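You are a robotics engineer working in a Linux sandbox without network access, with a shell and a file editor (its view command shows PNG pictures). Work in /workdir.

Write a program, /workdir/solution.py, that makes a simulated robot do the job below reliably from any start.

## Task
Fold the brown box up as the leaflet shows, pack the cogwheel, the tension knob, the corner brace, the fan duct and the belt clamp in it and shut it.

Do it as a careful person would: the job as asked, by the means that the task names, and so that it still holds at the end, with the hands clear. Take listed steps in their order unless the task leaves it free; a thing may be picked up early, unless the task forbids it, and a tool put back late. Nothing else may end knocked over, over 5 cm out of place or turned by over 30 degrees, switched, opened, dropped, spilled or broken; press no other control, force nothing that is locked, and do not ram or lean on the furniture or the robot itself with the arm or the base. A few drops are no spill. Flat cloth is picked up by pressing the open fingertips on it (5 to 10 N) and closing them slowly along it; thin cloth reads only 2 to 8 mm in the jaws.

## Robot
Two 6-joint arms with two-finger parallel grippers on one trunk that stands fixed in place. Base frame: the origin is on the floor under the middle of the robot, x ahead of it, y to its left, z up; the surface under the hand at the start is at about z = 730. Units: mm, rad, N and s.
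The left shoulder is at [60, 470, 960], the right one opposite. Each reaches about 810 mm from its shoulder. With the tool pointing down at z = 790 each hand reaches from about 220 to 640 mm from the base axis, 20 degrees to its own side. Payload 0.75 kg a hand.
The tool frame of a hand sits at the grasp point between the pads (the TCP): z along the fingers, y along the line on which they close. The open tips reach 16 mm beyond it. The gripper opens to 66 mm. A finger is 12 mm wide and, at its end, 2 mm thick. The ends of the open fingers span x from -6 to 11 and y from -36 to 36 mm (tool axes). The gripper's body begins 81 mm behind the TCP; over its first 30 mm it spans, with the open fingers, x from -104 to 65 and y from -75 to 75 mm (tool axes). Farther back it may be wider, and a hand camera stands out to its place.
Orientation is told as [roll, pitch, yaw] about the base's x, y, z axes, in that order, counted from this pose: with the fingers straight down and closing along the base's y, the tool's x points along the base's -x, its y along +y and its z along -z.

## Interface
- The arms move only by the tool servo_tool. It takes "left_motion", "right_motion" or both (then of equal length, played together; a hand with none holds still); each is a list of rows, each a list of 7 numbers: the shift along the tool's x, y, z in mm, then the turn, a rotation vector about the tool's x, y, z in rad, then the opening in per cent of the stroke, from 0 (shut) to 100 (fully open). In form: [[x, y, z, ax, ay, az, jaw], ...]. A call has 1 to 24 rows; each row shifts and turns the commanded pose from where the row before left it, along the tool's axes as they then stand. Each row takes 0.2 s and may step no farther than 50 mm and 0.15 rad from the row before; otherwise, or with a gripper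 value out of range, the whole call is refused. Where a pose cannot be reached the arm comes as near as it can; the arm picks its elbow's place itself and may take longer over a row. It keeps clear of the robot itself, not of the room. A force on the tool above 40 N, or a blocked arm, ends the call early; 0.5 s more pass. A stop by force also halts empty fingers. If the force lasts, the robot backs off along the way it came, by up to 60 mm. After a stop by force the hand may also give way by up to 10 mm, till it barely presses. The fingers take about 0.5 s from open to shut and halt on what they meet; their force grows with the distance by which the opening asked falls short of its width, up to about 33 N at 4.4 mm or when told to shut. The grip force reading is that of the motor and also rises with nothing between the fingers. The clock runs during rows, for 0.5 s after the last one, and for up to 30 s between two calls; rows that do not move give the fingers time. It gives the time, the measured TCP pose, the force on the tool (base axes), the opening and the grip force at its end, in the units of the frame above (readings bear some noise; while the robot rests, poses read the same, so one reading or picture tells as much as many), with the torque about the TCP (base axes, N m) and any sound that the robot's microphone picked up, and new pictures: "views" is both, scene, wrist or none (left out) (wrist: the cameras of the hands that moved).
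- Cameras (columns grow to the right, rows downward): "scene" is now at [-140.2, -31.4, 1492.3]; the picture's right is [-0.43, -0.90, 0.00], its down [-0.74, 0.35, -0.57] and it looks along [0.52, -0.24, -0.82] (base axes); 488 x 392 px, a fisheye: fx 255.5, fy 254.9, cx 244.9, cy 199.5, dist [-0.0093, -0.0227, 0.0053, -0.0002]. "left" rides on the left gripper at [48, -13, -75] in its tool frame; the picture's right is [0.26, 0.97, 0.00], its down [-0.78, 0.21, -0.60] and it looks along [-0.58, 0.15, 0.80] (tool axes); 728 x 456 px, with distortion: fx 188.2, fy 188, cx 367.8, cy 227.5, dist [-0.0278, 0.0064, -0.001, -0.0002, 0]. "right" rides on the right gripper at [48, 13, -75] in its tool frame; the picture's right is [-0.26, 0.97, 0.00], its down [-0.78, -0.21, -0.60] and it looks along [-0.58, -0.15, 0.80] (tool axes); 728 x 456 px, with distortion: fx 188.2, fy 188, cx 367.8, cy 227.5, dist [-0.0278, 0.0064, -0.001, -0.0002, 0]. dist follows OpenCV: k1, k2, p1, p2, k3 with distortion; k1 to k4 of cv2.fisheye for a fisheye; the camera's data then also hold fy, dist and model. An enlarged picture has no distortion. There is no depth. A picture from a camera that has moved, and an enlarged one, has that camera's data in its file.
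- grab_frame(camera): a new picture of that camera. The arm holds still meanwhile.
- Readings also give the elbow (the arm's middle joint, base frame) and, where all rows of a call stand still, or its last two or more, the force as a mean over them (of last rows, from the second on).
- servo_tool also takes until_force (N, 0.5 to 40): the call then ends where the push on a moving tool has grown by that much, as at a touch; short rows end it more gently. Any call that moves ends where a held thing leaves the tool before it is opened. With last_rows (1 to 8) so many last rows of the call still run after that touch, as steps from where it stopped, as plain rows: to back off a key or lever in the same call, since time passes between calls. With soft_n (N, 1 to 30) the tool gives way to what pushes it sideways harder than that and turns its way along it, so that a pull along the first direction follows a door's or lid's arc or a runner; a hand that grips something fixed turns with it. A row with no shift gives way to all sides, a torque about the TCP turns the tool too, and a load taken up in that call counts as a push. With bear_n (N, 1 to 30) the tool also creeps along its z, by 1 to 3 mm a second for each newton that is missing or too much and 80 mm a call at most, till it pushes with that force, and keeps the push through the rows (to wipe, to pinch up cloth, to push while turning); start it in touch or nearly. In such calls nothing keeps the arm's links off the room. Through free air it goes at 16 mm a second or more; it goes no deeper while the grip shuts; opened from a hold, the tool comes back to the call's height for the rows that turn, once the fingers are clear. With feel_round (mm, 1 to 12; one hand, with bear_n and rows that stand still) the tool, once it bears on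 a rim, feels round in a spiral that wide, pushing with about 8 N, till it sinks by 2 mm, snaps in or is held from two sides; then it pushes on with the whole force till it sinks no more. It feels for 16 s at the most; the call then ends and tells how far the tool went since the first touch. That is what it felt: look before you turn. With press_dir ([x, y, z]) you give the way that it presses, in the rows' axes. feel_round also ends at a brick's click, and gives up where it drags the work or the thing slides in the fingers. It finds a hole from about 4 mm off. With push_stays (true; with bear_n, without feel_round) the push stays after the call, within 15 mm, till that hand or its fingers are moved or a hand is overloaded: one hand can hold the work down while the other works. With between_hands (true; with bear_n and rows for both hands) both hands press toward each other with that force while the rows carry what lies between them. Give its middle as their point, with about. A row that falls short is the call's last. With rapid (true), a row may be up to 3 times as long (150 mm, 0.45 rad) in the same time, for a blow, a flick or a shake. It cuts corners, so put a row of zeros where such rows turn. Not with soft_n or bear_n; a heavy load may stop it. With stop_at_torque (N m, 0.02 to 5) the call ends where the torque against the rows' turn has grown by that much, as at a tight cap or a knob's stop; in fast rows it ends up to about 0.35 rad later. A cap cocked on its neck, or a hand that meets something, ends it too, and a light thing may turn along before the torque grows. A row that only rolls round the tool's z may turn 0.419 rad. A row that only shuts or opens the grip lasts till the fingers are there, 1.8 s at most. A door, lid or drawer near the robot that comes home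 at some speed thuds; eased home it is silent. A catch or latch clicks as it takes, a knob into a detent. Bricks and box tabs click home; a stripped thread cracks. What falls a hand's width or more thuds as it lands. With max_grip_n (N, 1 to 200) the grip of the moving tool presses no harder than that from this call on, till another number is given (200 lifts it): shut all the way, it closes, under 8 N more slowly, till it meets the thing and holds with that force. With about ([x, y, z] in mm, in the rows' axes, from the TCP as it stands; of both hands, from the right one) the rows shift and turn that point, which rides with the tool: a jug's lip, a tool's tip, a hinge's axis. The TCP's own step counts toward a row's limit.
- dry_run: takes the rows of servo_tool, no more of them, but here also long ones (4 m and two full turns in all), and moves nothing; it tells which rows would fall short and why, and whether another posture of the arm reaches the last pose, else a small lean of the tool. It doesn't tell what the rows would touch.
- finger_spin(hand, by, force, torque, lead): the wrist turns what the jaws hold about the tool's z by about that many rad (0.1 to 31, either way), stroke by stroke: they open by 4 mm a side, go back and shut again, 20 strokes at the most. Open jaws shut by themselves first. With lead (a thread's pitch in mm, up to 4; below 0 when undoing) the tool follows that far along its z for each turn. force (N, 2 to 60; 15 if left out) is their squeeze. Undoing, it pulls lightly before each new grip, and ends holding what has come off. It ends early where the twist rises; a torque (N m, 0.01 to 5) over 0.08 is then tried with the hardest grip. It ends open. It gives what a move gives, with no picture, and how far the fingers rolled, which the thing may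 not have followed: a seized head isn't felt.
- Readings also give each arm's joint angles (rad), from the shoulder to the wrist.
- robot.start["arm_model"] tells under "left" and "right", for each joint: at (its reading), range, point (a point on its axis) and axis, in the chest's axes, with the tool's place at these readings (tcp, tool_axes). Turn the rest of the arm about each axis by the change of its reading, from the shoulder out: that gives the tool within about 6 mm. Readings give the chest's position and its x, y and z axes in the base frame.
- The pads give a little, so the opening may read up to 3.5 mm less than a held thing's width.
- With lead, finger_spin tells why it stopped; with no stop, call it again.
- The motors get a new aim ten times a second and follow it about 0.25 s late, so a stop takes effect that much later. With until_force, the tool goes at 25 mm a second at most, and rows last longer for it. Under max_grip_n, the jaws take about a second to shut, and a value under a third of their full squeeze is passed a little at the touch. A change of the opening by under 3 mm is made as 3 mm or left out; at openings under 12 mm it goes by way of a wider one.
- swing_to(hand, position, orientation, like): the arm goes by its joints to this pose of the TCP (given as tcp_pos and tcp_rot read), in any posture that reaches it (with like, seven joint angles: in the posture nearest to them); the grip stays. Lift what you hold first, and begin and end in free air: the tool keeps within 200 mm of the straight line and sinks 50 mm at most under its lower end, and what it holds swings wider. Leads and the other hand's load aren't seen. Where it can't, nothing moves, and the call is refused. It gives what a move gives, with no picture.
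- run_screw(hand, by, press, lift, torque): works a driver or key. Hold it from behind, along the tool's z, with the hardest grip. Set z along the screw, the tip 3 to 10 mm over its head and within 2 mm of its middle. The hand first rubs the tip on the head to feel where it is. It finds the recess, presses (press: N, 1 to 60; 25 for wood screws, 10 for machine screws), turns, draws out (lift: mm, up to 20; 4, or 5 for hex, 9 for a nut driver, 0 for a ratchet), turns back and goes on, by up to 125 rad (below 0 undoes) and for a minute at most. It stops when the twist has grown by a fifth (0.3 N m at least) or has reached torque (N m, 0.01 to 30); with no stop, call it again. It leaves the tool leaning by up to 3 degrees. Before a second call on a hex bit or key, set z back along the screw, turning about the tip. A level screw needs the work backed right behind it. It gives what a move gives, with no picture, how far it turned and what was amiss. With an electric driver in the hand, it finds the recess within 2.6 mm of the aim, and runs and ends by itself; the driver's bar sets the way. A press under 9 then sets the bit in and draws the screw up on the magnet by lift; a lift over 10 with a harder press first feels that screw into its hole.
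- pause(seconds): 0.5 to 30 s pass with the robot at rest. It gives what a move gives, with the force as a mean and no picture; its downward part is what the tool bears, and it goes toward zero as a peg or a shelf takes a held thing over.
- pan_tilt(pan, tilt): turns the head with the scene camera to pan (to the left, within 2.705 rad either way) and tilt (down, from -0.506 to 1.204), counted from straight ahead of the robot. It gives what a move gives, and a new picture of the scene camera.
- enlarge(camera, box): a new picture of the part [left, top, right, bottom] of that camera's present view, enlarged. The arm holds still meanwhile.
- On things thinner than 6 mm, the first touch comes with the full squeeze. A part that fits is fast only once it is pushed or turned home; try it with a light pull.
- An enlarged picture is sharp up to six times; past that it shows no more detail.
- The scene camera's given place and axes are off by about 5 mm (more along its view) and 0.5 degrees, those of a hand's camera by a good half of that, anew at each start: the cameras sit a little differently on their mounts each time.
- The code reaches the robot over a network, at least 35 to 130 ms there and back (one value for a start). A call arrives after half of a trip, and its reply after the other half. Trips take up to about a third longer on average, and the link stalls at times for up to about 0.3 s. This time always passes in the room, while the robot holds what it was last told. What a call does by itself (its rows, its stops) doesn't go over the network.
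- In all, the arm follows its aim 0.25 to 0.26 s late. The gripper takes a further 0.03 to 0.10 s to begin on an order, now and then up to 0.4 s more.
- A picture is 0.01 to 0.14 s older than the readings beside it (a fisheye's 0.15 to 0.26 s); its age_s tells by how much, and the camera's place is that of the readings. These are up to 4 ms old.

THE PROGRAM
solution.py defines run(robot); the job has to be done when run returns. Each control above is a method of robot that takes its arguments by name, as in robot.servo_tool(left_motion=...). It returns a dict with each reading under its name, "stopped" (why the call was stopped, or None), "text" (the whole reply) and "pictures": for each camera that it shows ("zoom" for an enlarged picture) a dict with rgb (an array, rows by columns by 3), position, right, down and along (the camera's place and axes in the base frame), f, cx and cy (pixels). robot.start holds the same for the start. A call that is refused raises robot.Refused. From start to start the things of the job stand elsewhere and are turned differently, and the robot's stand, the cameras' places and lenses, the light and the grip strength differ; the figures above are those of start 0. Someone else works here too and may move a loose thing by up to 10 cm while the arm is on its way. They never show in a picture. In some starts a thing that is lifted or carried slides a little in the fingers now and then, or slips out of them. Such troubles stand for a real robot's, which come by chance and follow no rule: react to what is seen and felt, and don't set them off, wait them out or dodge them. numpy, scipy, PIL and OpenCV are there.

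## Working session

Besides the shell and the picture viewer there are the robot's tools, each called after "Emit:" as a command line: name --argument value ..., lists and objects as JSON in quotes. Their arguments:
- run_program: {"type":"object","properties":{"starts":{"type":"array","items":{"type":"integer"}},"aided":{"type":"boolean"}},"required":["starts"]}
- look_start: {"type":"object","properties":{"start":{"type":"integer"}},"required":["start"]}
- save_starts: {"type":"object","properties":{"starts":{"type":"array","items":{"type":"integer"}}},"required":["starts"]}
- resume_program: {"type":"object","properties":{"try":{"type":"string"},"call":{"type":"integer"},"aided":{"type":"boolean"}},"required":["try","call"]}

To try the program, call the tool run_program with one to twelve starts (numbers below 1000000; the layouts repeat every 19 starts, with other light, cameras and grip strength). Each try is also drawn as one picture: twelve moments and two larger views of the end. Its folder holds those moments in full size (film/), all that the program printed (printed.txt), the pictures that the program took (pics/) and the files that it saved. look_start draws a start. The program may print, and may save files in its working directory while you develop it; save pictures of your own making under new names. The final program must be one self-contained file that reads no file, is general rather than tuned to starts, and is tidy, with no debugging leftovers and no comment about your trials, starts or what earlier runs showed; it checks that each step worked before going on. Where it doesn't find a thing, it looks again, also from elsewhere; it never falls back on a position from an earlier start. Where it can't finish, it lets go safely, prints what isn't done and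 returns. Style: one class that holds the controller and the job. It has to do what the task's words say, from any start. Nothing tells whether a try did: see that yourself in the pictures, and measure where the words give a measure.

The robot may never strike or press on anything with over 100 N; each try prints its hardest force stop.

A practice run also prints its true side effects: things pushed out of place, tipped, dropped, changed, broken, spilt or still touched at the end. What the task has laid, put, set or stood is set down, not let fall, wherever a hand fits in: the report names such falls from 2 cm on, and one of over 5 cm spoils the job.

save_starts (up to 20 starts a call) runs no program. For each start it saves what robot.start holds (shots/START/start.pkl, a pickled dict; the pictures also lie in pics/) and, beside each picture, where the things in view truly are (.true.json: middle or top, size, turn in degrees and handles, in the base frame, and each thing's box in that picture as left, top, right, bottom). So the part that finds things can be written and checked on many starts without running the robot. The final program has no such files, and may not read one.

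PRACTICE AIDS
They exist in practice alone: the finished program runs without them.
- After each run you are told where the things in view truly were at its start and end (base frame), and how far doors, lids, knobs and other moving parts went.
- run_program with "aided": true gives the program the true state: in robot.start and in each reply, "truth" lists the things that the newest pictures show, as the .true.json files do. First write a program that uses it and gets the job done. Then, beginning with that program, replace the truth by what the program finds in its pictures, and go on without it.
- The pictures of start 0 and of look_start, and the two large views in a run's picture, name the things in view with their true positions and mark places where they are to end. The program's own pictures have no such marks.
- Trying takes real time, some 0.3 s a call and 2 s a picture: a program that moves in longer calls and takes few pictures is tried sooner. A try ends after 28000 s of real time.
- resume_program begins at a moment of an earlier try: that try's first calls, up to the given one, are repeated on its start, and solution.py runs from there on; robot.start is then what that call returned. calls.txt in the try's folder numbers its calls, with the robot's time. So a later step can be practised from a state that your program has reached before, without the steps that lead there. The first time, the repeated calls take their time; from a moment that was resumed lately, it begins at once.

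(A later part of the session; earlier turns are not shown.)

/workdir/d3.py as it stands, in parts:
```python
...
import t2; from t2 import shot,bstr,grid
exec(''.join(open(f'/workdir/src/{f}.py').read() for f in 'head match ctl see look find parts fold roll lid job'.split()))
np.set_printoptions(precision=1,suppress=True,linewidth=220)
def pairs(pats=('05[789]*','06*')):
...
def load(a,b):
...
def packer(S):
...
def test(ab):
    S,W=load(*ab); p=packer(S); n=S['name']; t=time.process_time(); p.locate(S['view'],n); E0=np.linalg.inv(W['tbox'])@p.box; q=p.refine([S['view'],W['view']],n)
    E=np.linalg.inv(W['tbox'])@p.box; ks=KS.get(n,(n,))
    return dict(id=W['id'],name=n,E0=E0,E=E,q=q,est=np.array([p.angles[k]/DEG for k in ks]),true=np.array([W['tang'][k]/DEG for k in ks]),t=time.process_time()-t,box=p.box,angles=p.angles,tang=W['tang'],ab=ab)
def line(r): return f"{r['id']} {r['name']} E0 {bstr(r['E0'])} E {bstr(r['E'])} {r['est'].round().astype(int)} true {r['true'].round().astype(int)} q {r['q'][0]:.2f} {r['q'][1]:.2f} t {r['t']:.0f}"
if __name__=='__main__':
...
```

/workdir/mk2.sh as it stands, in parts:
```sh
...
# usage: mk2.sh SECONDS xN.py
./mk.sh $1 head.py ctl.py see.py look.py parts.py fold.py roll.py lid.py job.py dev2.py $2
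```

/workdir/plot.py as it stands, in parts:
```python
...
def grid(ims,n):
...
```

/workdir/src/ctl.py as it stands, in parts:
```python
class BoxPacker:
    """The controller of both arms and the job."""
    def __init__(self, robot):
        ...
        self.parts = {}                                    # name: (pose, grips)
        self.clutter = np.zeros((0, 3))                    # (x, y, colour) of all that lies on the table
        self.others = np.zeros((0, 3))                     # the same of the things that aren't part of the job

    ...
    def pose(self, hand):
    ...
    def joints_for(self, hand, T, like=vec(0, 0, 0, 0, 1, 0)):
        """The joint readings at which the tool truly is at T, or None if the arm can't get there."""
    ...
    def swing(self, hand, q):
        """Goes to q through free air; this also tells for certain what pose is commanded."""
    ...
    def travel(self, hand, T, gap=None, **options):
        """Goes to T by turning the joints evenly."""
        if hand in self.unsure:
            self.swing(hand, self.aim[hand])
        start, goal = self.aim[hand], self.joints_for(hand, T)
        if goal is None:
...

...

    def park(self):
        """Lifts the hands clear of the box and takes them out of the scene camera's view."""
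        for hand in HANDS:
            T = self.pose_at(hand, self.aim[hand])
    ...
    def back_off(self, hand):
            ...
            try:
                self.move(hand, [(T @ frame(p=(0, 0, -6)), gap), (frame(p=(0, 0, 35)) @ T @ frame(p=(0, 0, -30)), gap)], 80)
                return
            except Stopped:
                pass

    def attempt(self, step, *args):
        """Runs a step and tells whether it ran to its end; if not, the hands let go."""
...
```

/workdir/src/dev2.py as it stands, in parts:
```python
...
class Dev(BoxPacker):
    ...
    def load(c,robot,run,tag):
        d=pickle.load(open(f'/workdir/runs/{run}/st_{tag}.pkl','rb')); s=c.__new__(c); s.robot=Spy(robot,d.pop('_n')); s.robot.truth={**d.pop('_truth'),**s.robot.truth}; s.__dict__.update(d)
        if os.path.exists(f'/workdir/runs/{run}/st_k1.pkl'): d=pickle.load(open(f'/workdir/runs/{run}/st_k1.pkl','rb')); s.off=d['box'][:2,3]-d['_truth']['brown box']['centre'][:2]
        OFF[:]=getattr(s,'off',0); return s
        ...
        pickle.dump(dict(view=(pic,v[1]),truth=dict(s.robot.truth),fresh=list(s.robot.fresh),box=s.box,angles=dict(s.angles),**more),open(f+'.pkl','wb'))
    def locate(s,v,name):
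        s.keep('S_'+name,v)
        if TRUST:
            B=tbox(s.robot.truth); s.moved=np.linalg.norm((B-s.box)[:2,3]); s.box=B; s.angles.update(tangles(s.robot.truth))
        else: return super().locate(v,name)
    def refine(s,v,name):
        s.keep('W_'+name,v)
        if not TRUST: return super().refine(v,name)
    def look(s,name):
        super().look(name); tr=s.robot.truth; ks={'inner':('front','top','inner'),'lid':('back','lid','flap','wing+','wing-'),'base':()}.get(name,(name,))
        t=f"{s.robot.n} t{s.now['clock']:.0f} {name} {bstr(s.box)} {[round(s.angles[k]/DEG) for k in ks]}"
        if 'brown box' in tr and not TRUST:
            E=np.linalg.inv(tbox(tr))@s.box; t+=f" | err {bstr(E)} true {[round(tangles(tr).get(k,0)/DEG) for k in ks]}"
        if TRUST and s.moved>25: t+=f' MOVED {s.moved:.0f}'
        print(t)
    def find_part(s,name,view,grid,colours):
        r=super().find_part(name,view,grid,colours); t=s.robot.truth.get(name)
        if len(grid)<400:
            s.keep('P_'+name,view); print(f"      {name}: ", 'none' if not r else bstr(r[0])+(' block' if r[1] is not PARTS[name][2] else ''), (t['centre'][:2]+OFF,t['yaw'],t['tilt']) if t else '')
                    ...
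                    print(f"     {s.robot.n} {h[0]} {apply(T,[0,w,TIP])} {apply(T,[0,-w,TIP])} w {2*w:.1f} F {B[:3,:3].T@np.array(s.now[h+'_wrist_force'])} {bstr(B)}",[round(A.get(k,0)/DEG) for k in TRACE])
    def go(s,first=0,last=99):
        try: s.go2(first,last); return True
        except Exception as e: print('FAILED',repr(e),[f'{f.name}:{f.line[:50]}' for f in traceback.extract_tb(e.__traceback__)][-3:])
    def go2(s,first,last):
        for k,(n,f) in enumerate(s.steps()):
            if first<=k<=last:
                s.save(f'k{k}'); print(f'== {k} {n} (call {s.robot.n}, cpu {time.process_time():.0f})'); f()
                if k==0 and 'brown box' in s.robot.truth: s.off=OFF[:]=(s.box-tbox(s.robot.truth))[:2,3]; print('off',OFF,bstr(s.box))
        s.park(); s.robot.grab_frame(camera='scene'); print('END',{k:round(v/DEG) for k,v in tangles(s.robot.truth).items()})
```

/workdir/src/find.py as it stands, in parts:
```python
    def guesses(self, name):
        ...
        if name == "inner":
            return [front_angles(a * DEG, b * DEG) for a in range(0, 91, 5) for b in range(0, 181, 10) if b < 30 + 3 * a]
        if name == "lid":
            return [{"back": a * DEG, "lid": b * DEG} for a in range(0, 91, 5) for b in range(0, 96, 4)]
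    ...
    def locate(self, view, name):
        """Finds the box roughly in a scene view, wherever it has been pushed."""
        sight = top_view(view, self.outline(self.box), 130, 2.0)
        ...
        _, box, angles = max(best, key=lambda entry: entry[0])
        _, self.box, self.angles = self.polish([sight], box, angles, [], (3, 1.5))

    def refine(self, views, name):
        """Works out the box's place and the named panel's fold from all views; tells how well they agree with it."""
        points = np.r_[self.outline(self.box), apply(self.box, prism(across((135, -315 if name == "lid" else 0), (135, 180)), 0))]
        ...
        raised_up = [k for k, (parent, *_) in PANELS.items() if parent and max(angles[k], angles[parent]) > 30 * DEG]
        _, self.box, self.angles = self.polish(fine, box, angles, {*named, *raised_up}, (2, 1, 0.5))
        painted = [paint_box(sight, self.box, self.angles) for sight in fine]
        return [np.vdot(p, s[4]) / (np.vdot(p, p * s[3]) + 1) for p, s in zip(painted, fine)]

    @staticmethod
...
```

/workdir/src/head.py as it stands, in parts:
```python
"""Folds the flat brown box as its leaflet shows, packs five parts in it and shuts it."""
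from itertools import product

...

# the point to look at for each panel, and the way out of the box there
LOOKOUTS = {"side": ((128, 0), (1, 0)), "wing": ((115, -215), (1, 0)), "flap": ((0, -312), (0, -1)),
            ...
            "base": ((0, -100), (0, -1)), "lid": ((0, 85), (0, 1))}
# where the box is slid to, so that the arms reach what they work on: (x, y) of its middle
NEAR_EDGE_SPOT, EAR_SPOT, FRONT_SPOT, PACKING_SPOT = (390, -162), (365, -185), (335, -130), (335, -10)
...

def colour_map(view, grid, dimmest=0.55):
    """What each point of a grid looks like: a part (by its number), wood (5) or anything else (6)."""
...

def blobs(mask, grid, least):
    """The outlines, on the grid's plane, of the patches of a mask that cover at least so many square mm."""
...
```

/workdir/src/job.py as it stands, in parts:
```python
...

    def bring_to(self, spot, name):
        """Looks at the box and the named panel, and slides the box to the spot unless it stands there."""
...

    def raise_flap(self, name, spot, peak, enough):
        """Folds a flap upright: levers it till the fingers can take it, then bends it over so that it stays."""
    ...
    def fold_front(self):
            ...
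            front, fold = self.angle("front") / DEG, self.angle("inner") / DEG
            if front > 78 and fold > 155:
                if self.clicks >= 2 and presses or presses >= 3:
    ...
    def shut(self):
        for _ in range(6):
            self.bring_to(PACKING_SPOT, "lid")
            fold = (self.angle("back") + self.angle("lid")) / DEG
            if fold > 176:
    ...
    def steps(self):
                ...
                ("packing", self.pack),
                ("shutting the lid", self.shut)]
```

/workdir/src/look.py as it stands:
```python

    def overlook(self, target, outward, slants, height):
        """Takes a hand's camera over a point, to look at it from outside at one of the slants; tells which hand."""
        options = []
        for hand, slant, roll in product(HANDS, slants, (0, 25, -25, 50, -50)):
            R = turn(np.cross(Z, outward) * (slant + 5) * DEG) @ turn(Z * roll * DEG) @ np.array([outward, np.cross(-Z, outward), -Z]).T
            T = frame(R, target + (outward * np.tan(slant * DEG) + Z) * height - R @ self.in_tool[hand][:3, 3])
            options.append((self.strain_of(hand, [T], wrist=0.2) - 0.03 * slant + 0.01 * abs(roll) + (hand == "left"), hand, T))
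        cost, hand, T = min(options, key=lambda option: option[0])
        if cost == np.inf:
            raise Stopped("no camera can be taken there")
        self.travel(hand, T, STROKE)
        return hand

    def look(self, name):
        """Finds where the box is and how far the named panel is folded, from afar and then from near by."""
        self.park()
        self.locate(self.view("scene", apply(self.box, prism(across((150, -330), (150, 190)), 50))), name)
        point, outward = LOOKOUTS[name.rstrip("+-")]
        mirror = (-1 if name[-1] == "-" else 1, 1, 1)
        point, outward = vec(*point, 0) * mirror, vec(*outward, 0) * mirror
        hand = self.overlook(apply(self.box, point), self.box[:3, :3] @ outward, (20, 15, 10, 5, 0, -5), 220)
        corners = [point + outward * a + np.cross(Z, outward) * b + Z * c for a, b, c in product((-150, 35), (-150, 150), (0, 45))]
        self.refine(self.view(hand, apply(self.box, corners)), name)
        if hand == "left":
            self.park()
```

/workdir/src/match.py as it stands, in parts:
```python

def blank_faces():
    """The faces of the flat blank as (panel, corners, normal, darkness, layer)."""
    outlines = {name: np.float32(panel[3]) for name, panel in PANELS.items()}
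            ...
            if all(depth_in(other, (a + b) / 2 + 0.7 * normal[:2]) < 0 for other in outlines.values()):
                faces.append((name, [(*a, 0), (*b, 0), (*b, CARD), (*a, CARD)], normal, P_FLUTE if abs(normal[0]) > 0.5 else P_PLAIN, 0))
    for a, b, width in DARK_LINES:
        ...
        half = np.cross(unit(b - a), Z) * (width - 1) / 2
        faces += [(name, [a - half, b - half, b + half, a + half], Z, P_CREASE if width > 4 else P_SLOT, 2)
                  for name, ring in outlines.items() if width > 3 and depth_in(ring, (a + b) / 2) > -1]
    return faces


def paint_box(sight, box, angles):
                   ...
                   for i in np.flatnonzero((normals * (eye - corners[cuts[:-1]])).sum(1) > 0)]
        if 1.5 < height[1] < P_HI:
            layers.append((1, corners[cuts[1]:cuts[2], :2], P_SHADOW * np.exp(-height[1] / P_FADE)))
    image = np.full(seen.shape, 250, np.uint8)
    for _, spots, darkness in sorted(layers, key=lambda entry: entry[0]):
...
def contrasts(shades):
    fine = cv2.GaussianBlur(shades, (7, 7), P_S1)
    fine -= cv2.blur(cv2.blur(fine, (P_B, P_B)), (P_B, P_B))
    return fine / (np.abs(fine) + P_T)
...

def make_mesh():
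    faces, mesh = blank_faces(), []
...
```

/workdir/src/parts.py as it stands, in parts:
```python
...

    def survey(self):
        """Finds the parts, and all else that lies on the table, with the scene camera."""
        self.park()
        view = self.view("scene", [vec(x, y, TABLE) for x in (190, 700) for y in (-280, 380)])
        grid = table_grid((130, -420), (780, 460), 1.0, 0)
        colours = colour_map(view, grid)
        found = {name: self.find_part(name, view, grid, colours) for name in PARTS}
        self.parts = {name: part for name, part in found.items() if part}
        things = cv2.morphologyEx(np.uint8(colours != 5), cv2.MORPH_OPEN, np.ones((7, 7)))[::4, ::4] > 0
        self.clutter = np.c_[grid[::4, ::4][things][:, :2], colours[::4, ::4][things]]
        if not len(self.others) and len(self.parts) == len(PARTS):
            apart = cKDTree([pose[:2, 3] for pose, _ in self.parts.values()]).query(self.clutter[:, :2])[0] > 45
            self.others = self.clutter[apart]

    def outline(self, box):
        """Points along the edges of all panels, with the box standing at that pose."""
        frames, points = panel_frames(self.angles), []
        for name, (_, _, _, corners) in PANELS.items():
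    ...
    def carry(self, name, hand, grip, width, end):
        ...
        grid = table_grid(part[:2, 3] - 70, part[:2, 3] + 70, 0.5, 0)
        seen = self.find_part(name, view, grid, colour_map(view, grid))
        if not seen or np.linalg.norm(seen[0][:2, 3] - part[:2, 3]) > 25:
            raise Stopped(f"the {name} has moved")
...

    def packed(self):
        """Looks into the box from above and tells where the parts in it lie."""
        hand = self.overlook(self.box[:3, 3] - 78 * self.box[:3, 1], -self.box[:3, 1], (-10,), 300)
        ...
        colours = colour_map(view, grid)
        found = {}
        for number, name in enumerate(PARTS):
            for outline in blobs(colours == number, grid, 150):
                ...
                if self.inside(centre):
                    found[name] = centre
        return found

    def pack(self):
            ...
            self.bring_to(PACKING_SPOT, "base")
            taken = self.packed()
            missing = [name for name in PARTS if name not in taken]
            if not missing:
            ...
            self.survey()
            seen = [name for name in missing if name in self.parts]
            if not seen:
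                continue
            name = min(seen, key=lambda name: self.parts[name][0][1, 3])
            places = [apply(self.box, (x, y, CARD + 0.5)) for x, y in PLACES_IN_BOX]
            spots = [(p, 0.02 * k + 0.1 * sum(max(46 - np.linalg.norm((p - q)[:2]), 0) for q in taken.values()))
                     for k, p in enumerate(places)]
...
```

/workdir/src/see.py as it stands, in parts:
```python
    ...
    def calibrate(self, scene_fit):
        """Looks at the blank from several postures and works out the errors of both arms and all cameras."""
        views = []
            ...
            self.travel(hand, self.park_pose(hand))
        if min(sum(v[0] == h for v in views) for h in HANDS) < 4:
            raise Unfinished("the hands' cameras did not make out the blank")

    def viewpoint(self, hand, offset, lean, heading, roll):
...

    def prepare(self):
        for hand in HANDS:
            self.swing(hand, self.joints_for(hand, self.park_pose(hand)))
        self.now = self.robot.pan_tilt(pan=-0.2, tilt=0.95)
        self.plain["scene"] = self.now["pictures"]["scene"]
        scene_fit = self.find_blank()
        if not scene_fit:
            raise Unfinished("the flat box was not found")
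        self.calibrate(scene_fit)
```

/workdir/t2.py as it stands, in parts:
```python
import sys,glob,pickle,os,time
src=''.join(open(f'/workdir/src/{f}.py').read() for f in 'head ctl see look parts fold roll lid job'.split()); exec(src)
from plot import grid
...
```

```bash
cd /workdir && cp -r src old/src_ctx8 && python3 - <<'E'
import re
s=open('src/match.py').read()
s=s.replace("normal, P_FLUTE if abs(normal[0]) > 0.5 else P_PLAIN, 0))","normal, 0.25, 0))")
s=s.replace("P_CREASE if width > 4 else P_SLOT","0.07 if width > 4 else 0.3")
s=s.replace("P_TILT","0.3")
s=s.replace("""        if 1.5 < height[1] < P_HI:
            layers.append((1, corners[cuts[1]:cuts[2], :2], P_SHADOW * np.exp(-height[1] / P_FADE)))
""","""        if 1.5 < height[1] < 13:                                     # the shadow under a low panel
            layers.append((1, corners[cuts[1]:cuts[2], :2], 0.75 - height[1] / 20))
""")
s=s.replace("P_S1)","1.4)").replace("(P_B, P_B)","(11, 11)").replace("P_T)","0.08)").replace("P_L *","0.3 *")
i=s.index("def make_mesh"); s=s[:i].rstrip()+"\n"
s=s.replace('''def blank_faces():
    """The faces of the flat blank as (panel, corners, normal, darkness, layer)."""''','''def blank_mesh():
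    """For each panel its faces: (name, all corners, normals, darkness, layers, where each face's corners begin)."""''')
s=s.replace('''    return faces

''','''    mesh = []
    for name in PANELS:
        _, corners, normals, darkness, layers = zip(*(face for face in faces if face[0] == name))
        mesh.append((name, np.concatenate(corners), np.array(normals), np.array(darkness), layers,
                     np.cumsum([0, *map(len, corners)])))
    return mesh


MESH = blank_mesh()

''',1)
open('src/match.py','w').write(s)
E
cat src/match.py | head -40; cat d8.py; time python3 d5.py 3
```

```text
def blank_mesh():
    """For each panel its faces: (name, all corners, normals, darkness, layers, where each face's corners begin)."""
    outlines = {name: np.float32(panel[3]) for name, panel in PANELS.items()}
    faces = []
    for name, ring in outlines.items():
        faces += [(name, [(x, y, z) for x, y in ring], normal, 0, 0) for z, normal in ((CARD, Z), (0, -Z))]
        for a, b in zip(ring, np.roll(ring, -1, axis=0)):
            normal = np.cross(unit(vec(*(b - a), 0)), Z) * np.sign(cv2.contourArea(ring, oriented=True))
            if all(depth_in(other, (a + b) / 2 + 0.7 * normal[:2]) < 0 for other in outlines.values()):
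                faces.append((name, [(*a, 0), (*b, 0), (*b, CARD), (*a, CARD)], normal, 0.25, 0))
    for a, b, width in DARK_LINES:
        a, b = vec(*a, CARD), vec(*b, CARD)
        half = np.cross(unit(b - a), Z) * (width - 1) / 2
        faces += [(name, [a - half, b - half, b + half, a + half], Z, 0.07 if width > 4 else 0.3, 2)
                  for name, ring in outlines.items() if width > 3 and depth_in(ring, (a + b) / 2) > -1]
    mesh = []
    for name in PANELS:
        _, corners, normals, darkness, layers = zip(*(face for face in faces if face[0] == name))
        mesh.append((name, np.concatenate(corners), np.array(normals), np.array(darkness), layers,
                     np.cumsum([0, *map(len, corners)])))
    return mesh


MESH = blank_mesh()


def paint_box(sight, box, angles):
    """The contrasts that the box would show in a top view."""
    eye, low, step, seen, _ = sight
    frames, layers = panel_frames(angles), []
    for name, flat, normals, darkness, layer, cuts in MESH:
        T = box @ frames[name]
        corners, normals = apply(T, flat), normals @ T[:3, :3].T
        corners[:, 2] = np.maximum(corners[:, 2], TABLE + flat[:, 2])
        height = np.add.reduceat(corners[:, 2] - TABLE, cuts[:-1]) / np.diff(cuts)
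        spots = eye[:2] + (corners[:, :2] - eye[:2]) * (eye[2] - TABLE) / np.maximum(eye[2] - corners[:, 2:], 30)
        darkness = darkness + 0.3 * np.minimum(1 - normals[:, 2], 1.3)
        layers += [(height[i] + layer[i], spots[cuts[i]:cuts[i + 1]], darkness[i])
import d3
from d3 import *
old=colour_map
def new(view, grid, dimmest=0.55):
    picture = view[0]
    wood = np.median(picture["rgb"][brown_shades(picture)[1] > 0], axis=0)
    rgb = sample(np.float32(picture["rgb"] / wood), project(*view, grid))
    shares, light = rgb / (rgb.sum(2, keepdims=True) + 1e-6), rgb.mean(2)
    def distance(colour): return ((shares - np.float32(colour)) ** 2).sum(2)
    distances = [np.minimum(distance(c), distance(vec(*c) * (1-MIX) + vec(*GREY) * MIX) + (light < LI)) for c, _, _ in PARTS.values()]
    nearest = np.argmin(distances + [distance(WOOD), distance(GREY)], axis=0)
    return np.where(light > np.where(nearest == 5, dimmest, 0.17), nearest, 6)
D=[]
for f in sorted(glob.glob('runs/0[56]*/p0*_P_*.pkl'))+sorted(glob.glob('runs/0[56]*/p0*_V.pkl'))[::4]:
    d=shot(f)
    for n in ([d['name']] if '_P_' in f else PARTS):
        if n in d['fresh']: D.append((f,d,n))
for tag,fn,MIX,LI in (('old',old,0,0),('new',new,.35,.6),('new',new,.25,.6)):
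    out={}
    for f,d,n in D:
        c=np.array(d['truth'][n]['centre'][:2])+d['off']; g=table_grid(c-70,c+70,.5 if '_P_' in f else 1.,0); col=fn(d['view'],g)
        fits=[fit_part(np.array(PARTS[n][1]),o,d['view']) for o in blobs(col==list(PARTS).index(n),g,300)]
        m,T=min(fits,key=lambda f:f[0]) if fits else (9,np.eye(4))
        out.setdefault(('P' if '_P_' in f else 'V',n),[]).append((m,np.linalg.norm(T[:2,3]-c)))
    print(tag,MIX); 
    for k,v in sorted(out.items()): v=np.array(v); print('  ',k,len(v),np.median(v,0),v.max(0),end='')
    print()
back ear+   n   5 pose med [ 0.4 -0.4 -0.4] sd [0.1 0.2 0.2] max [0.6 0.5 0.6] ang med [0.5 0. ] sd [0.8 0. ] max [1.6 0. ] qmin [95.9 83.2]
back ear-   n   5 pose med [ 0.4  0.5 -0.3] sd [0.3 0.5 0.2] max [1.  0.8 0.7] ang med [-0.4  0. ] sd [1.5 0. ] max [1.4 0. ] qmin [98.5 84.1]
base        n   3 pose med [ 1.7 -1.5 -0.3] sd [0.  0.  0.2] max [1.9 1.5 0.4] ang med [0. 0.] sd [0. 0.] max [0 0] qmin [111.   95.1]
flap        n   1 pose med [ 2.3 -1.  -0.3] sd [0. 0. 0.] max [2.3 1.  0.3] ang med [-2.2  0. ] sd [0. 0.] max [2.2 0. ] qmin [104.9  93.5]
front ear+  n  10 pose med [ 0.9 -0.1 -0.1] sd [0.7 0.6 0.3] max [1.6 0.9 0.7] ang med [0.7 0. ] sd [1.5 0. ] max [2.9 0. ] qmin [93.7 68.9]
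front ear-  n   8 pose med [ 1.   0.5 -0.4] sd [0.6 0.2 0.2] max [1.7 0.6 0.9] ang med [-1.3  0. ] sd [0.4 0. ] max [1.7 0. ] qmin [94.9 74.3]
inner       n  31 pose med [ 1.   0.6 -0.1] sd [0.6 0.6 0.2] max [2.  1.8 0.9] ang med [-2.5  7.3] sd [5.  6.6] max [ 10.5 161.8] qmin [80.7 84.1]
lid         n   1 pose med [ 1.9 -0.5 -0.4] sd [0. 0. 0.] max [1.9 0.5 0.4] ang med [-0.1  0.3] sd [0. 0.] max [0.1 0.3] qmin [109.6 111.8]
side+       n  27 pose med [ 0.6  0.1 -0.1] sd [0.9 0.7 0.4] max [2.  1.4 0.9] ang med [0.8 0. ] sd [3.9 0. ] max [5.4 0. ] qmin [73.8 65.6]
side-       n  27 pose med [ 0.   0.3 -0.1] sd [1.  0.5 0.4] max [1.9 1.5 0.7] ang med [-1.8  0. ] sd [4. 0.] max [66.1  0. ] qmin [88.5 81.7]
wing+       n   2 pose med [ 2.1 -0.9 -0.4] sd [0.5 0.2 0.3] max [2.4 1.  0.6] ang med [-4.3  0. ] sd [4.5 0. ] max [7.3 0. ] qmin [109.3  72.4]
wing-       n   2 pose med [ 1.  -0.9 -0.1] sd [0.8 0.3 0.2] max [1.5 1.1 0.3] ang med [-0.3  0. ] sd [2.4 0. ] max [1.9 0. ] qmin [109.3 112.9]
bad 21 of 122
059/8/0501 inner E0 (0.8,3.5,0.1) E (0.7,1.5,0.3) [54 91 88] true [50  7 10] q 0.91 1.07 t 3
059/1/0464 inner E0 (-0.5,1.5,0.0) E (0.3,0.5,0.3) [61 90 89] true [51 11 12] q 0.99 1.12 t 3
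057/1/0115 side- E0 (0.4,-0.4,-0.0) E (-0.1,0.6,-0.0) [66] true [0] q 1.12 1.17 t 2
059/8/0540 inner E0 (-0.2,2.3,-0.4) E (0.5,0.7,-0.1) [40 25  6] true [50  8 10] q 0.81 0.88 t 3
059/1/0391 inner E0 (-0.3,1.8,0.0) E (0.5,-0.2,0.3) [41 25  7] true [50  6 13] q 0.93 0.93 t 3
061/1/0368 inner E0 (0.4,-0.0,-0.4) E (0.4,-0.0,-0.4) [89 91 76] true [89 90 89] q 1.03 0.98 t 3
057/6/0440 inner E0 (-0.0,-1.4,0.0) E (2.0,0.6,0.0) [45 90 20] true [51 29 69] q 1.07 1.06 t 3
057/6/0521 inner E0 (0.2,-2.0,-0.0) E (1.7,-0.0,-0.6) [45 85 26] true [51 29 70] q 1.01 0.99 t 3
059/6/0406 inner E0 (0.2,-0.1,-0.1) E (1.3,0.9,-0.7) [46 84 26] true [52 25 75] q 1.06 1.01 t 3
057/1/0563 inner E0 (0.4,-0.4,0.4) E (0.9,-0.4,-0.1) [44 89 23] true [52 25 76] q 1.12 1.02 t 3
059/6/0461 inner E0 (-0.8,0.0,1.3) E (1.2,0.5,0.1) [46 81 28] true [52 25 74] q 1.01 0.97 t 3
059/6/0361 inner E0 (1.6,1.4,0.4) E (1.6,1.4,-0.1) [47 85 20] true [52 30 66] q 1.10 1.00 t 3
real	1m57.652s
user	3m50.637s
sys	0m2.943s
```

```bash
cd /workdir && python3 - <<'E'
s=open('src/head.py').read()
a=s.index('def colour_map'); b=s.index('def blobs')
s=s[:a]+'''def colour_map(view, grid, dimmest=0.55, sheen=0.0):
    """What each point of a grid looks like: a part (by its number), wood (5) or anything else (6).

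    Bright points may be paler than a part's colour by the share `sheen`."""
    picture = view[0]
    wood = np.median(picture["rgb"][brown_shades(picture)[1] > 0], axis=0)
    rgb = sample(np.float32(picture["rgb"] / wood), project(*view, grid))
    shares, light = rgb / (rgb.sum(2, keepdims=True) + 1e-6), rgb.mean(2)

    def distance(colour, paler=0.0):
        return ((shares - np.float32(vec(*colour) * (1 - paler) + vec(*GREY) * paler)) ** 2).sum(2)

    distances = [np.minimum(distance(c), distance(c, sheen) + (light < 0.6)) if sheen else distance(c) for c, _, _ in PARTS.values()]
    nearest = np.argmin(distances + [distance(WOOD), distance(GREY)], axis=0)
    return np.where(light > np.where(nearest == 5, dimmest, 0.17), nearest, 6)


'''+s[b:]
a=s.index('# the point to look at'); b=s.index('# where the box is slid to')
s=s[:a]+'''# for each panel the points to look at, and from which side
LOOKOUTS = {"side": [((128, 0), (1, 0))], "wing": [((115, -215), (1, 0))], "flap": [((0, -312), (0, -1))],
            "front ear": [((0, 120), (0, 1))], "back ear": [((0, -120), (0, -1))],
            "inner": [((0, 165), (0, 1)), ((0, 40), (0, -1))], "base": [], "lid": [((0, 85), (0, 1))]}
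'''+s[b:]
open('src/head.py','w').write(s)

open('src/look.py','w').write('''
    def overlook(self, target, outward, slants, height):
        """Takes a hand's camera over a point, to look at it from outside at one of the slants; tells which hand."""
        options = []
        for hand, slant, roll in product(HANDS, slants, (0, 25, -25, 50, -50)):
            R = turn(np.cross(Z, outward) * (slant + 5) * DEG) @ turn(Z * roll * DEG) @ np.array([outward, np.cross(-Z, outward), -Z]).T
            T = frame(R, target + (outward * np.tan(slant * DEG) + Z) * height - R @ self.in_tool[hand][:3, 3])
            options.append((self.strain_of(hand, [T], wrist=0.2) - 0.03 * slant + 0.01 * abs(roll) + (hand == "left"), hand, T))
        cost, hand, T = min(options, key=lambda option: option[0])
        if cost == np.inf:
            raise Stopped("no camera can be taken there")
        self.park([other for other in HANDS if other != hand])
        self.travel(hand, T, STROKE)
        return hand

    def views_of(self, points):
        """Views of the points: from the head and, for as long as more are asked for, from a hand at several places."""
        self.park()
        yield self.view("scene", points)
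        for y in sorted((-200, 0, 200), key=lambda y: abs(y - np.mean(points, axis=0)[1])):
            yield self.view(self.overlook(vec(400, y, TABLE), -X, (0, -10, 10), 320), points)

    def glance(self, name):
        """Finds the box, wherever it has been pushed; gives the view that showed it."""
        for margin in (0, 100):
            for view in self.views_of(apply(self.box, prism(across((150 + margin, -330 - margin), (150 + margin, 190 + margin)), 50))):
                agreement, box, angles = self.locate(view, name)
                if agreement > 0.5:
                    self.box, self.angles = box, angles
                    return view
        raise Unfinished("the box is not to be seen")

    def examine(self, view, name):
        """Looks at the named panel from near by, and works out from all views how far it is folded."""
        views, mirror = [view], (-1 if name[-1] == "-" else 1, 1, 1)
        for point, outward in LOOKOUTS[name.rstrip("+-")]:
            point, outward = vec(*point, 0) * mirror, vec(*outward, 0) * mirror
            hand = self.overlook(apply(self.box, point), self.box[:3, :3] @ outward, (20, 15, 10, 5, 0, -5), 220)
            corners = [point + outward * a + np.cross(Z, outward) * b + Z * c for a, b, c in product((-150, 35), (-150, 150), (0, 45))]
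            views.append(self.view(hand, apply(self.box, corners)))
        self.park(["left"])
        return self.refine(views, name)

    def look(self, name):
        """Finds where the box is and how far the named panel is folded."""
        for _ in range(3):
            if self.examine(self.glance(name), name):
                return
        raise Unfinished("the views of the box do not agree")
''')

s=open('src/find.py').read()
s=s.replace('''for b in range(0, 181, 10) if b < 30 + 3 * a]''','''for b in range(0, 181, 10)
                    if b < (181 if a > 75 else min(30 + 3 * a, 125))]''')
s=s.replace('''        """Finds the box roughly in a scene view, wherever it has been pushed."""''','''        """The box's rough pose and folds in a view, after how well the view agrees with them."""''')
s=s.replace('''        _, self.box, self.angles = self.polish([sight], box, angles, [], (3, 1.5))
''','''        _, box, angles = self.polish([sight], box, angles, [], (3, 1.5))
        return agreement(sight, box, angles), box, angles
''')
s=s.replace('''tells how well they agree with it."""''','''tells whether they agree on it."""''')
s=s.replace('''        _, self.box, self.angles = self.polish(fine, box, angles, {*named, *raised_up}, (2, 1, 0.5))
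        painted = [paint_box(sight, self.box, self.angles) for sight in fine]
        return [np.vdot(p, s[4]) / (np.vdot(p, p * s[3]) + 1) for p, s in zip(painted, fine)]
''','''        _, box, angles = self.polish(fine, box, angles, {*named, *raised_up}, (2, 1, 0.5))
        self.agreements = [agreement(sight, box, angles) for sight in fine]
        if min(self.agreements) < 0.4:
            return False
        self.box, self.angles = box, angles
        return True
''')
open('src/find.py','w').write(s)

s=open('src/match.py').read()
s+='''

def agreement(sight, box, angles):
    """The share of the box's contrasts that a top view bears out."""
    painted = paint_box(sight, box, angles)
    return np.vdot(painted, sight[4]) / (np.vdot(painted, painted * sight[3]) + 1)
'''
open('src/match.py','w').write(s)

s=open('src/ctl.py').read()
s=s.replace('''    def park(self):
        """Lifts the hands clear of the box and takes them out of the scene camera's view."""
        for hand in HANDS:''','''    def park(self, hands=HANDS):
        """Lifts the hands clear of the box and takes them out of the scene camera's view."""
        for hand in hands:''')
open('src/ctl.py','w').write(s)

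s=open('src/parts.py').read()
s=s.replace("colour_map(view, grid))\n        if not seen","colour_map(view, grid, sheen=0.25))\n        if not seen")
open('src/parts.py','w').write(s)

s=open('d3.py').read()
s=s.replace("p.locate(S['view'],n);","q0,p.box,p.angles=p.locate(S['view'],n);").replace("q=p.refine([S['view'],W['view']],n)","p.refine([S['view'],W['view']],n); q=[q0]+p.agreements").replace("{r['q'][1]:.2f} t","{r['q'][1]:.2f} {r['q'][2]:.2f} t")
open('d3.py','w').write(s)
s=open('t2.py').read().replace("'head ctl see look parts","'head match ctl see look find parts"); open('t2.py','w').write(s)
s=open('mk2.sh').read().replace("head.py ctl.py see.py look.py","head.py match.py ctl.py see.py look.py find.py"); open('mk2.sh','w').write(s)
E
cat > d9.py <<'E'
# agreement for wrong poses (false-positive level) and for a box moved by 100 mm
from d3 import *
P=pairs()[::23]; rng=np.random.default_rng(0)
for ab in P:
    S,W=load(*ab); n=S['name']; p=packer(S); q0,B,A=p.locate(S['view'],n)
    a=rng.uniform(0,6.28); p.box=frame(p=(100*np.cos(a),100*np.sin(a),0))@B@frame(turn(Z*rng.uniform(-.5,.5))); q1,B1,_=p.locate(S['view'],n)
    p.box=frame(p=(0,300,0))@B@frame(turn(Z*1.5)); q2,B2,_=p.locate(S['view'],n)
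    sw=top_view(W['view'],p.outline(B),40,1.)
    print(W['id'],n,f'{q0:.2f} moved {q1:.2f}',bstr(np.linalg.inv(B)@B1),f'wrong {q2:.2f}','wrist off by 0,4,8,20:',[round(float(agreement(sw,B@frame(p=(d,d*.7,0)),A)),2) for d in (0,4,8,20)])
E
python3 d9.py
```

```text
057/1/0026 side+ 1.12 moved 1.13 (1.8,-1.4,-0.8) wrong 0.44 wrist off by 0,4,8,20: [0.8, 0.48, -0.36, 0.01]
057/1/0291 inner 1.19 moved 1.20 (0.0,0.9,-0.1) wrong 0.23 wrist off by 0,4,8,20: [0.72, 0.49, 0.05, -0.03]
057/1/0607 inner 1.12 moved 1.10 (1.1,-1.4,0.1) wrong 0.43 wrist off by 0,4,8,20: [0.69, 0.52, -0.07, -0.1]
057/17/0058 side+ 1.23 moved 1.19 (-0.4,-0.0,0.0) wrong 0.32 wrist off by 0,4,8,20: [0.59, -0.36, -0.35, 0.1]
057/6/0142 side- 1.18 moved 1.16 (1.5,0.2,0.1) wrong 0.55 wrist off by 0,4,8,20: [1.05, 0.03, -0.32, 0.01]
057/6/0414 inner 1.19 moved 1.18 (-0.8,0.5,0.4) wrong 0.49 wrist off by 0,4,8,20: [0.64, 0.47, 0.02, -0.01]
058/25/0082 side+ 1.14 moved 1.17 (0.1,-0.8,-0.3) wrong 0.32 wrist off by 0,4,8,20: [0.38, -0.19, -0.2, 0.1]
058/48/0104 side+ 1.05 moved 1.12 (-1.5,1.1,-0.2) wrong 0.38 wrist off by 0,4,8,20: [1.12, -0.21, -0.31, 0.02]
058/54/0184 side- 1.13 moved 1.10 (0.1,0.1,-0.5) wrong 0.56 wrist off by 0,4,8,20: [1.02, -0.1, -0.34, 0.02]
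059/1/0164 front ear+ 1.18 moved 1.18 (0.4,-0.6,-0.4) wrong 0.33 wrist off by 0,4,8,20: [0.83, 0.5, -0.23, -0.08]
059/1/0436 inner 1.13 moved 1.14 (1.1,-0.2,0.0) wrong 0.46 wrist off by 0,4,8,20: [0.39, 0.38, 0.07, -0.11]
059/3/0136 side- 1.15 moved 1.13 (-0.1,0.0,0.0) wrong 0.43 wrist off by 0,4,8,20: [1.21, 0.04, -0.39, 0.04]
059/3/0411 inner 1.06 moved 1.07 (0.8,-0.9,0.2) wrong 0.36 wrist off by 0,4,8,20: [0.63, 0.5, -0.11, 0.03]
059/6/0158 side- 0.97 moved 0.95 (2.0,0.4,-0.5) wrong 0.36 wrist off by 0,4,8,20: [0.67, 0.54, -0.16, 0.09]
059/6/0428 inner 1.01 moved 0.99 (-0.4,-0.1,-0.2) wrong 0.59 wrist off by 0,4,8,20: [0.57, 0.49, -0.11, -0.06]
059/8/0254 front ear- 1.03 moved 1.02 (-0.1,0.1,0.1) wrong 0.37 wrist off by 0,4,8,20: [0.63, 0.62, -0.14, 0.08]
059/8/0529 inner 0.94 moved 0.95 (0.5,0.8,-0.2) wrong 0.46 wrist off by 0,4,8,20: [0.72, 0.42, -0.07, 0.01]
061/1/0372 wing+ 1.23 moved 1.20 (-0.2,-0.5,-0.0) wrong 0.27 wrist off by 0,4,8,20: [0.83, 0.27, 0.05, -0.03]
061/1/0679 base 1.18 moved 1.18 (-0.3,0.0,0.3) wrong 1.58 wrist off by 0,4,8,20: [0.82, 0.16, -0.18, -0.19]
```

```bash
cd /workdir && python3 - <<'E'
s=open('src/match.py').read()
s=s.replace('''def agreement(sight, box, angles):
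    """The share of the box's contrasts that a top view bears out."""
    painted = paint_box(sight, box, angles)
    return np.vdot(painted, sight[4]) / (np.vdot(painted, painted * sight[3]) + 1)
''','''def agreement(sight, box, angles, least=0.05):
    """How far a top view bears out the box's contrasts, of which the share `least` has to be in sight."""
    painted = paint_box(sight, box, angles)
    return np.vdot(painted, sight[4]) / (max(np.vdot(painted, painted * sight[3]), least * np.vdot(painted, painted)) + 1)
''')
open('src/match.py','w').write(s)
s=open('src/find.py').read()
s=s.replace("return agreement(sight, box, angles), box, angles","return agreement(sight, box, angles, 0.5), box, angles")
open('src/find.py','w').write(s)
s=open('src/look.py').read()
s=s.replace('''                agreement, box, angles = self.locate(view, name)
                if agreement > 0.5:''','''                fit, box, angles = self.locate(view, name)
                if fit > 0.68:''')
open('src/look.py','w').write(s)

s=open('src/head.py').read()
s=s.replace("from itertools import product","from contextlib import suppress\nfrom itertools import product")
open('src/head.py','w').write(s)

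s=open('src/ctl.py').read()
s=s.replace('''        if hand in self.unsure:
            self.swing(hand, self.aim[hand])''','''        if hand in self.unsure:
            with suppress(self.robot.Refused):
                self.swing(hand, self.aim[hand])''')
s=s.replace('''            try:
                self.move(hand, [(T @ frame(p=(0, 0, -6)), gap), (frame(p=(0, 0, 35)) @ T @ frame(p=(0, 0, -30)), gap)], 80)
                return
            except Stopped:
                pass
''','''            with suppress(Stopped, self.robot.Refused):
                self.move(hand, [(T @ frame(p=(0, 0, -6)), gap), (frame(p=(0, 0, 35)) @ T @ frame(p=(0, 0, -30)), gap)], 80)
                return
''')
s=s.replace('''        self.clutter = np''','''        self.stowed = {}                                   # name: where the part lies in the box
        self.clutter = np''')
open('src/ctl.py','w').write(s)

s=open('src/see.py').read()
a=s.index('    def prepare(self):')
s=s[:a]+'''    def prepare(self):
        """Finds the blank and calibrates the arms on it, anew if it was pushed meanwhile."""
        for hand in HANDS:
            self.swing(hand, self.joints_for(hand, self.park_pose(hand)))
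        for pan in (-0.2, -0.3, -0.1, -0.5, 0.1):
            self.now = self.robot.pan_tilt(pan=pan, tilt=0.95)
            self.plain["scene"], self.scene_error = self.now["pictures"]["scene"], np.eye(4)
            self.errors = {h: np.zeros(18) for h in HANDS}
            scene_fit = self.find_blank()
            if scene_fit and self.calibrate(scene_fit):
                before = self.box
                self.glance("base")
                if self.away_from(before) < 7:
                    return
        raise Unfinished("the flat box was not found")
'''
s=s.replace('''        """Looks at the blank from several postures and works out the errors of both arms and all cameras."""''','''        """Works out the errors of both arms and all cameras from views of the blank; tells whether enough showed it."""''')
s=s.replace('''        if min(sum(v[0] == h for v in views) for h in HANDS) < 4:
            raise Unfinished("the hands' cameras did not make out the blank")
''','''        return min(sum(v[0] == h for v in views) for h in HANDS) >= 4
''')
open('src/see.py','w').write(s)

s=open('src/parts.py').read()
a=s.index('    def survey(self):'); b=s.index('    def outline(self')
s=s[:a]+'''    def survey(self):
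        """Finds the parts that aren't packed yet, and all else that lies on the table."""
        grid, self.parts = table_grid((130, -420), (780, 460), 1.0, 0), {}
        for k, view in enumerate(self.views_of([vec(x, y, TABLE) for x in (190, 700) for y in (-280, 380)])):
            colours = colour_map(view, grid)
            if k == 0:
                things = cv2.morphologyEx(np.uint8(colours != 5), cv2.MORPH_OPEN, np.ones((7, 7)))[::4, ::4] > 0
                self.clutter = np.c_[grid[::4, ::4][things][:, :2], colours[::4, ::4][things]]
            found = {name: self.find_part(name, view, grid, colours) for name in PARTS if name not in {**self.parts, **self.stowed}}
            self.parts.update({name: part for name, part in found.items() if part})
            if all(found.values()):
                break
        if not len(self.others) and len(self.parts) == len(PARTS):
            apart = cKDTree([pose[:2, 3] for pose, _ in self.parts.values()]).query(self.clutter[:, :2])[0] > 45
            self.others = self.clutter[apart]

'''+s[b:]
s=s.replace('''    def packed(self):
        """Looks into the box from above and tells where the parts in it lie."""''','''    def look_inside(self):
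        """Looks into the box from above and notes where the parts in it lie."""''')
s=s.replace("        found = {}\n        for number","        self.stowed = {}\n        for number").replace("                    found[name] = centre\n        return found\n","                    self.stowed[name] = centre\n")
s=s.replace("            taken = self.packed()\n","            self.look_inside()\n").replace("if name not in taken]","if name not in self.stowed]").replace("for q in taken.values()","for q in self.stowed.values()")
s=s.replace('''            seen = [name for name in missing if name in self.parts]
            if not seen:
                continue
            name = min(seen, key''','''            if not self.parts:
                continue
            name = min(self.parts, key''')
open('src/parts.py','w').write(s)

s=open('src/job.py').read()
a=s.index('    def bring_to('); b=s.index('    def raise_flap')
s=s[:a]+'''    def away_from(self, pose):
        """How far the ends of the box are from where they would be at that pose."""
        return np.linalg.norm(apply(self.box - pose, [(0, 130, 0), (0, -215, 0)]), axis=1).max()

    def bring_to(self, spot, name):
        """Slides the box to the spot unless it stands there, and looks at the named panel."""
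        goal = on_table(*spot)
        for _ in range(10):
            view = self.glance(name)
            if self.away_from(goal) < 22:
                if self.examine(view, name):
                    return
            elif not self.clear_way(goal):
                self.attempt(self.shift, goal)
        raise Unfinished("the box could not be slid to where the arms reach it")

'''+s[b:]
s=s.replace("front > 78 and fold > 155","front > 78 and fold > 140")
s=s.replace('''            self.bring_to(PACKING_SPOT, "lid")
            fold =''','''            self.look("lid")
            if self.angle("back") + self.angle("lid") < 60 * DEG and self.away_from(on_table(*PACKING_SPOT)) > 22:
                self.bring_to(PACKING_SPOT, "lid")
            fold =''')
s=s.replace('''("shutting the lid", self.shut)]''','''("shutting the lid", self.shut),
                ("taking the hands away", self.park)]

    def run(self):
        """Takes the steps in their order; one that is cut short begins again with a look."""
        steps = self.steps()
        for k, (_, step) in enumerate(steps):
            try:
                if not any(self.attempt(step) for _ in range(3)):
                    raise Unfinished("the arms were stopped again and again")
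            except Unfinished as reason:
                print(f"Not done, as {reason}: {', '.join(name for name, _ in steps[k:])}.")
                self.attempt(self.park)
                return
        print("The box is folded, packed and shut.")''')
open('src/job.py','w').write(s)

s=open('src/dev2.py').read()
a=s.index('    def locate(s,v,name):'); b=s.index('    def find_part(s')
s=s[:a]+'''    def locate(s,v,name):
        s.keep('S_'+name,v); r=super().locate(v,name); d=np.linalg.norm((r[1]-s.box)[:2,3])
        if r[0]<0.85 or d>35: print(f'   ?? locate {s.robot.n} q {r[0]:.2f} moved {d:.0f} {bstr(r[1])}')
        return r
    def view(s,cam,pts):
        v=super().view(cam,pts); s.lastview=None
        if cam!='scene' and sys._getframe(1).f_code.co_name in('examine','look_inside'): s.keep('W_'+sys._getframe(1).f_locals.get('name','inside'),v)
        return v
    def examine(s,v,name):
        ok=super().examine(v,name); tr=s.robot.truth; ks={'inner':('front','top','inner'),'lid':('back','lid'),'base':()}.get(name,(name,))
        t=f"{s.robot.n} t{s.now['clock']:.0f} {name} {bstr(s.box)} {[round(s.angles[k]/DEG) for k in ks]}"
        if 'brown box' in tr:
            E=np.linalg.inv(tbox(tr))@s.box; T=[round(tangles(tr).get(k,0)/DEG) for k in ks]
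            if any(abs(a-s.angles[k]/DEG)>3.5 for a,k in zip(T,ks)): t+=f'true{T}'
            if np.linalg.norm(E[:2,3])>3 or abs(rotvec(E[:3,:3])[2])>1.2*DEG: t+=f' err{bstr(E)}'
        if min(s.agreements)<0.6: t+=f' q {np.round(s.agreements,2).tolist()}'
        print(t.replace(', ',',')); return ok
'''+s[b:]
s=s.replace('''    def go(s,first=0,last=99):
        try: s.go2(first,last); return True
        except Exception as e: print('FAILED',repr(e),[f'{f.name}:{f.line[:50]}' for f in traceback.extract_tb(e.__traceback__)][-3:])
''','''    def go(s,first=0,last=99):
        try: s.go2(first,last); return True
        except Exception as e: print('FAILED',repr(e),[f'{f.name}:{f.line[:50]}' for f in traceback.extract_tb(e.__traceback__)][-3:])
''')
s=s.replace("print(f'== {k} {n} (call {s.robot.n}, cpu {time.process_time():.0f})'); f()","print(f'== {k} {n} (call {s.robot.n})'); s.step(f)")
s=s.replace("    def go2(s","""    def step(s,f):
        def told():
            try: f()
            except (Stopped,s.robot.Refused) as e: print('   STEP STOPPED',repr(e)[:80],[f.name for f in traceback.extract_tb(e.__traceback__)]); raise
        if not any(BoxPacker.attempt(s,told) for _ in range(3)): raise Unfinished('stopped')
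    def go2(s""")
s=s.replace("s.park(); s.robot.grab_frame(camera='scene'); print('END',","s.robot.grab_frame(camera='scene'); print('END',f'cpu {time.process_time():.0f}',")
s=s.replace("s.__dict__.update(d)\n","s.stowed={}; s.__dict__.update(d)\n")
open('src/dev2.py','w').write(s)
E
cat > src/x25.py <<'E'
def run(robot):
    Dev(robot).go()
E
./mk2.sh 4500 x25.py; cat mock1.py | head -50
```

```text
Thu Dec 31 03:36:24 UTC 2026
import sys,time,pickle,traceback
from lay import layout
for f in 'head ctl see look parts fold roll lid job'.split(): src=globals().get('src','')+open(f'src/{f}.py').read()
exec(src)
class R:
    class Refused(Exception): pass
    def __init__(s,k): s.start=pickle.load(open(f'shots/{k}/start.pkl','rb'))
    def pause(s,**k): s.job.t+=k['seconds']; return s.job.now
class M(BoxPacker):
    t=0
    def setq(s,h,q,gap,push):
        s.aim[h]=q; s.gap[h]=gap; s.push[h]=push; s.now[h+'_joint angles']=np.insert(q,2,0); s.now[h+'_width']=gap or 30; s.now[h+'_wrist_force']=[0,0,20]
    def swing(s,h,q): s.setq(h,q,66,np.zeros(3))
    def play(s,tr,grip=200,**o):
        for h,t in tr.items():
            s.t+=0.2*len(t)+0.6
            for q,_,_ in t:
                if s.cur!='look' and (q[4]<0.12 or q[2]<0.45): s.warn.add(f'{s.cur}:q2={q[2]:.1f},q4={q[4]:.1f}')
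            s.setq(h,*t[-1])
    def prepare(s):
        for h in HANDS: s.swing(h,s.joints_for(h,s.park_pose(h)))
    def view(s,c,p): return None
    def locate(s,v,n): pass
    def refine(s,v,n): pass
    def survey(s):
        s.park(); s.parts={n:(T,PARTS[n][2]) for n,T in s.P.items()}; c=[]
        for n,T,(a,b) in [(n,T,(40,40) if n!='belt clamp' else (42,24)) for n,T in s.P.items()]+s.O:
            g=table_grid((-a/2,-b/2),(a/2+1,b/2+1),4,-TABLE).reshape(-1,3)
            if n in('cogwheel','tension knob'): g=g[np.hypot(*g[:,:2].T)<20]
            c+=[(*p[:2],list(PARTS).index(n) if n in PARTS else 6) for p in apply(T,g)]
        s.clutter=np.array(c)
    def packed(s): return {n:T[:3,3] for n,T in s.P.items() if s.inside(T[:3,3])}
    def attempt(s,step,*a):
        n=step.__name__; n=a[0].__name__ if n=='with_floor_held' else n; s.cur=n+(' '+a[0] if a and isinstance(a[0],str) else ''); A=s.angles
        if n=='carry':
            nm,h,grip,w,end=a; T0=s.P[nm]; s.travel(h,raised(T0@grip,80)); s.move(h,[(T0@grip,0)]); s.travel(h,raised(end,80)); s.move(h,[(end,0)]); s.P[nm]=T=end@np.linalg.inv(grip); s.t+=12
            s.log.append(f"{nm[:4]}:{h[0]}{np.arccos(-grip[2,2])/DEG:.0f}"+('' if s.inside(T[:3,3]) else f"({T[0,3]:.0f},{T[1,3]:.0f})")); return True
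        try: step(*a)
        except Stopped as e: raise Unfinished(s.cur+' '+str(e))
        if n=='lever':
            if a[0]=='inner': A.update(front_angles(0,10*DEG))
            else: A[a[0]]+=22*DEG
        if n in('stand_up','turn_ear'): A[a[0]]=87*DEG
        if n=='lift_front': A['front']=49*DEG
        if n=='roll_front': A.update(front_angles(np.pi/2,np.pi))
        if n=='press': s.clicks=2
        s.cur='look'
for k in [int(a) for a in sys.argv[1:]] or range(19):
    r=R(k); j=M(r); r.job=j; j.now=dict(r.start); j.warn=set(); j.log=[]; j.cur='look'; L=layout(k); t0=time.time()
    ot=lambda t,d=0:on_table(*t['centre'][:2],np.radians(t['yaw']-d))
```

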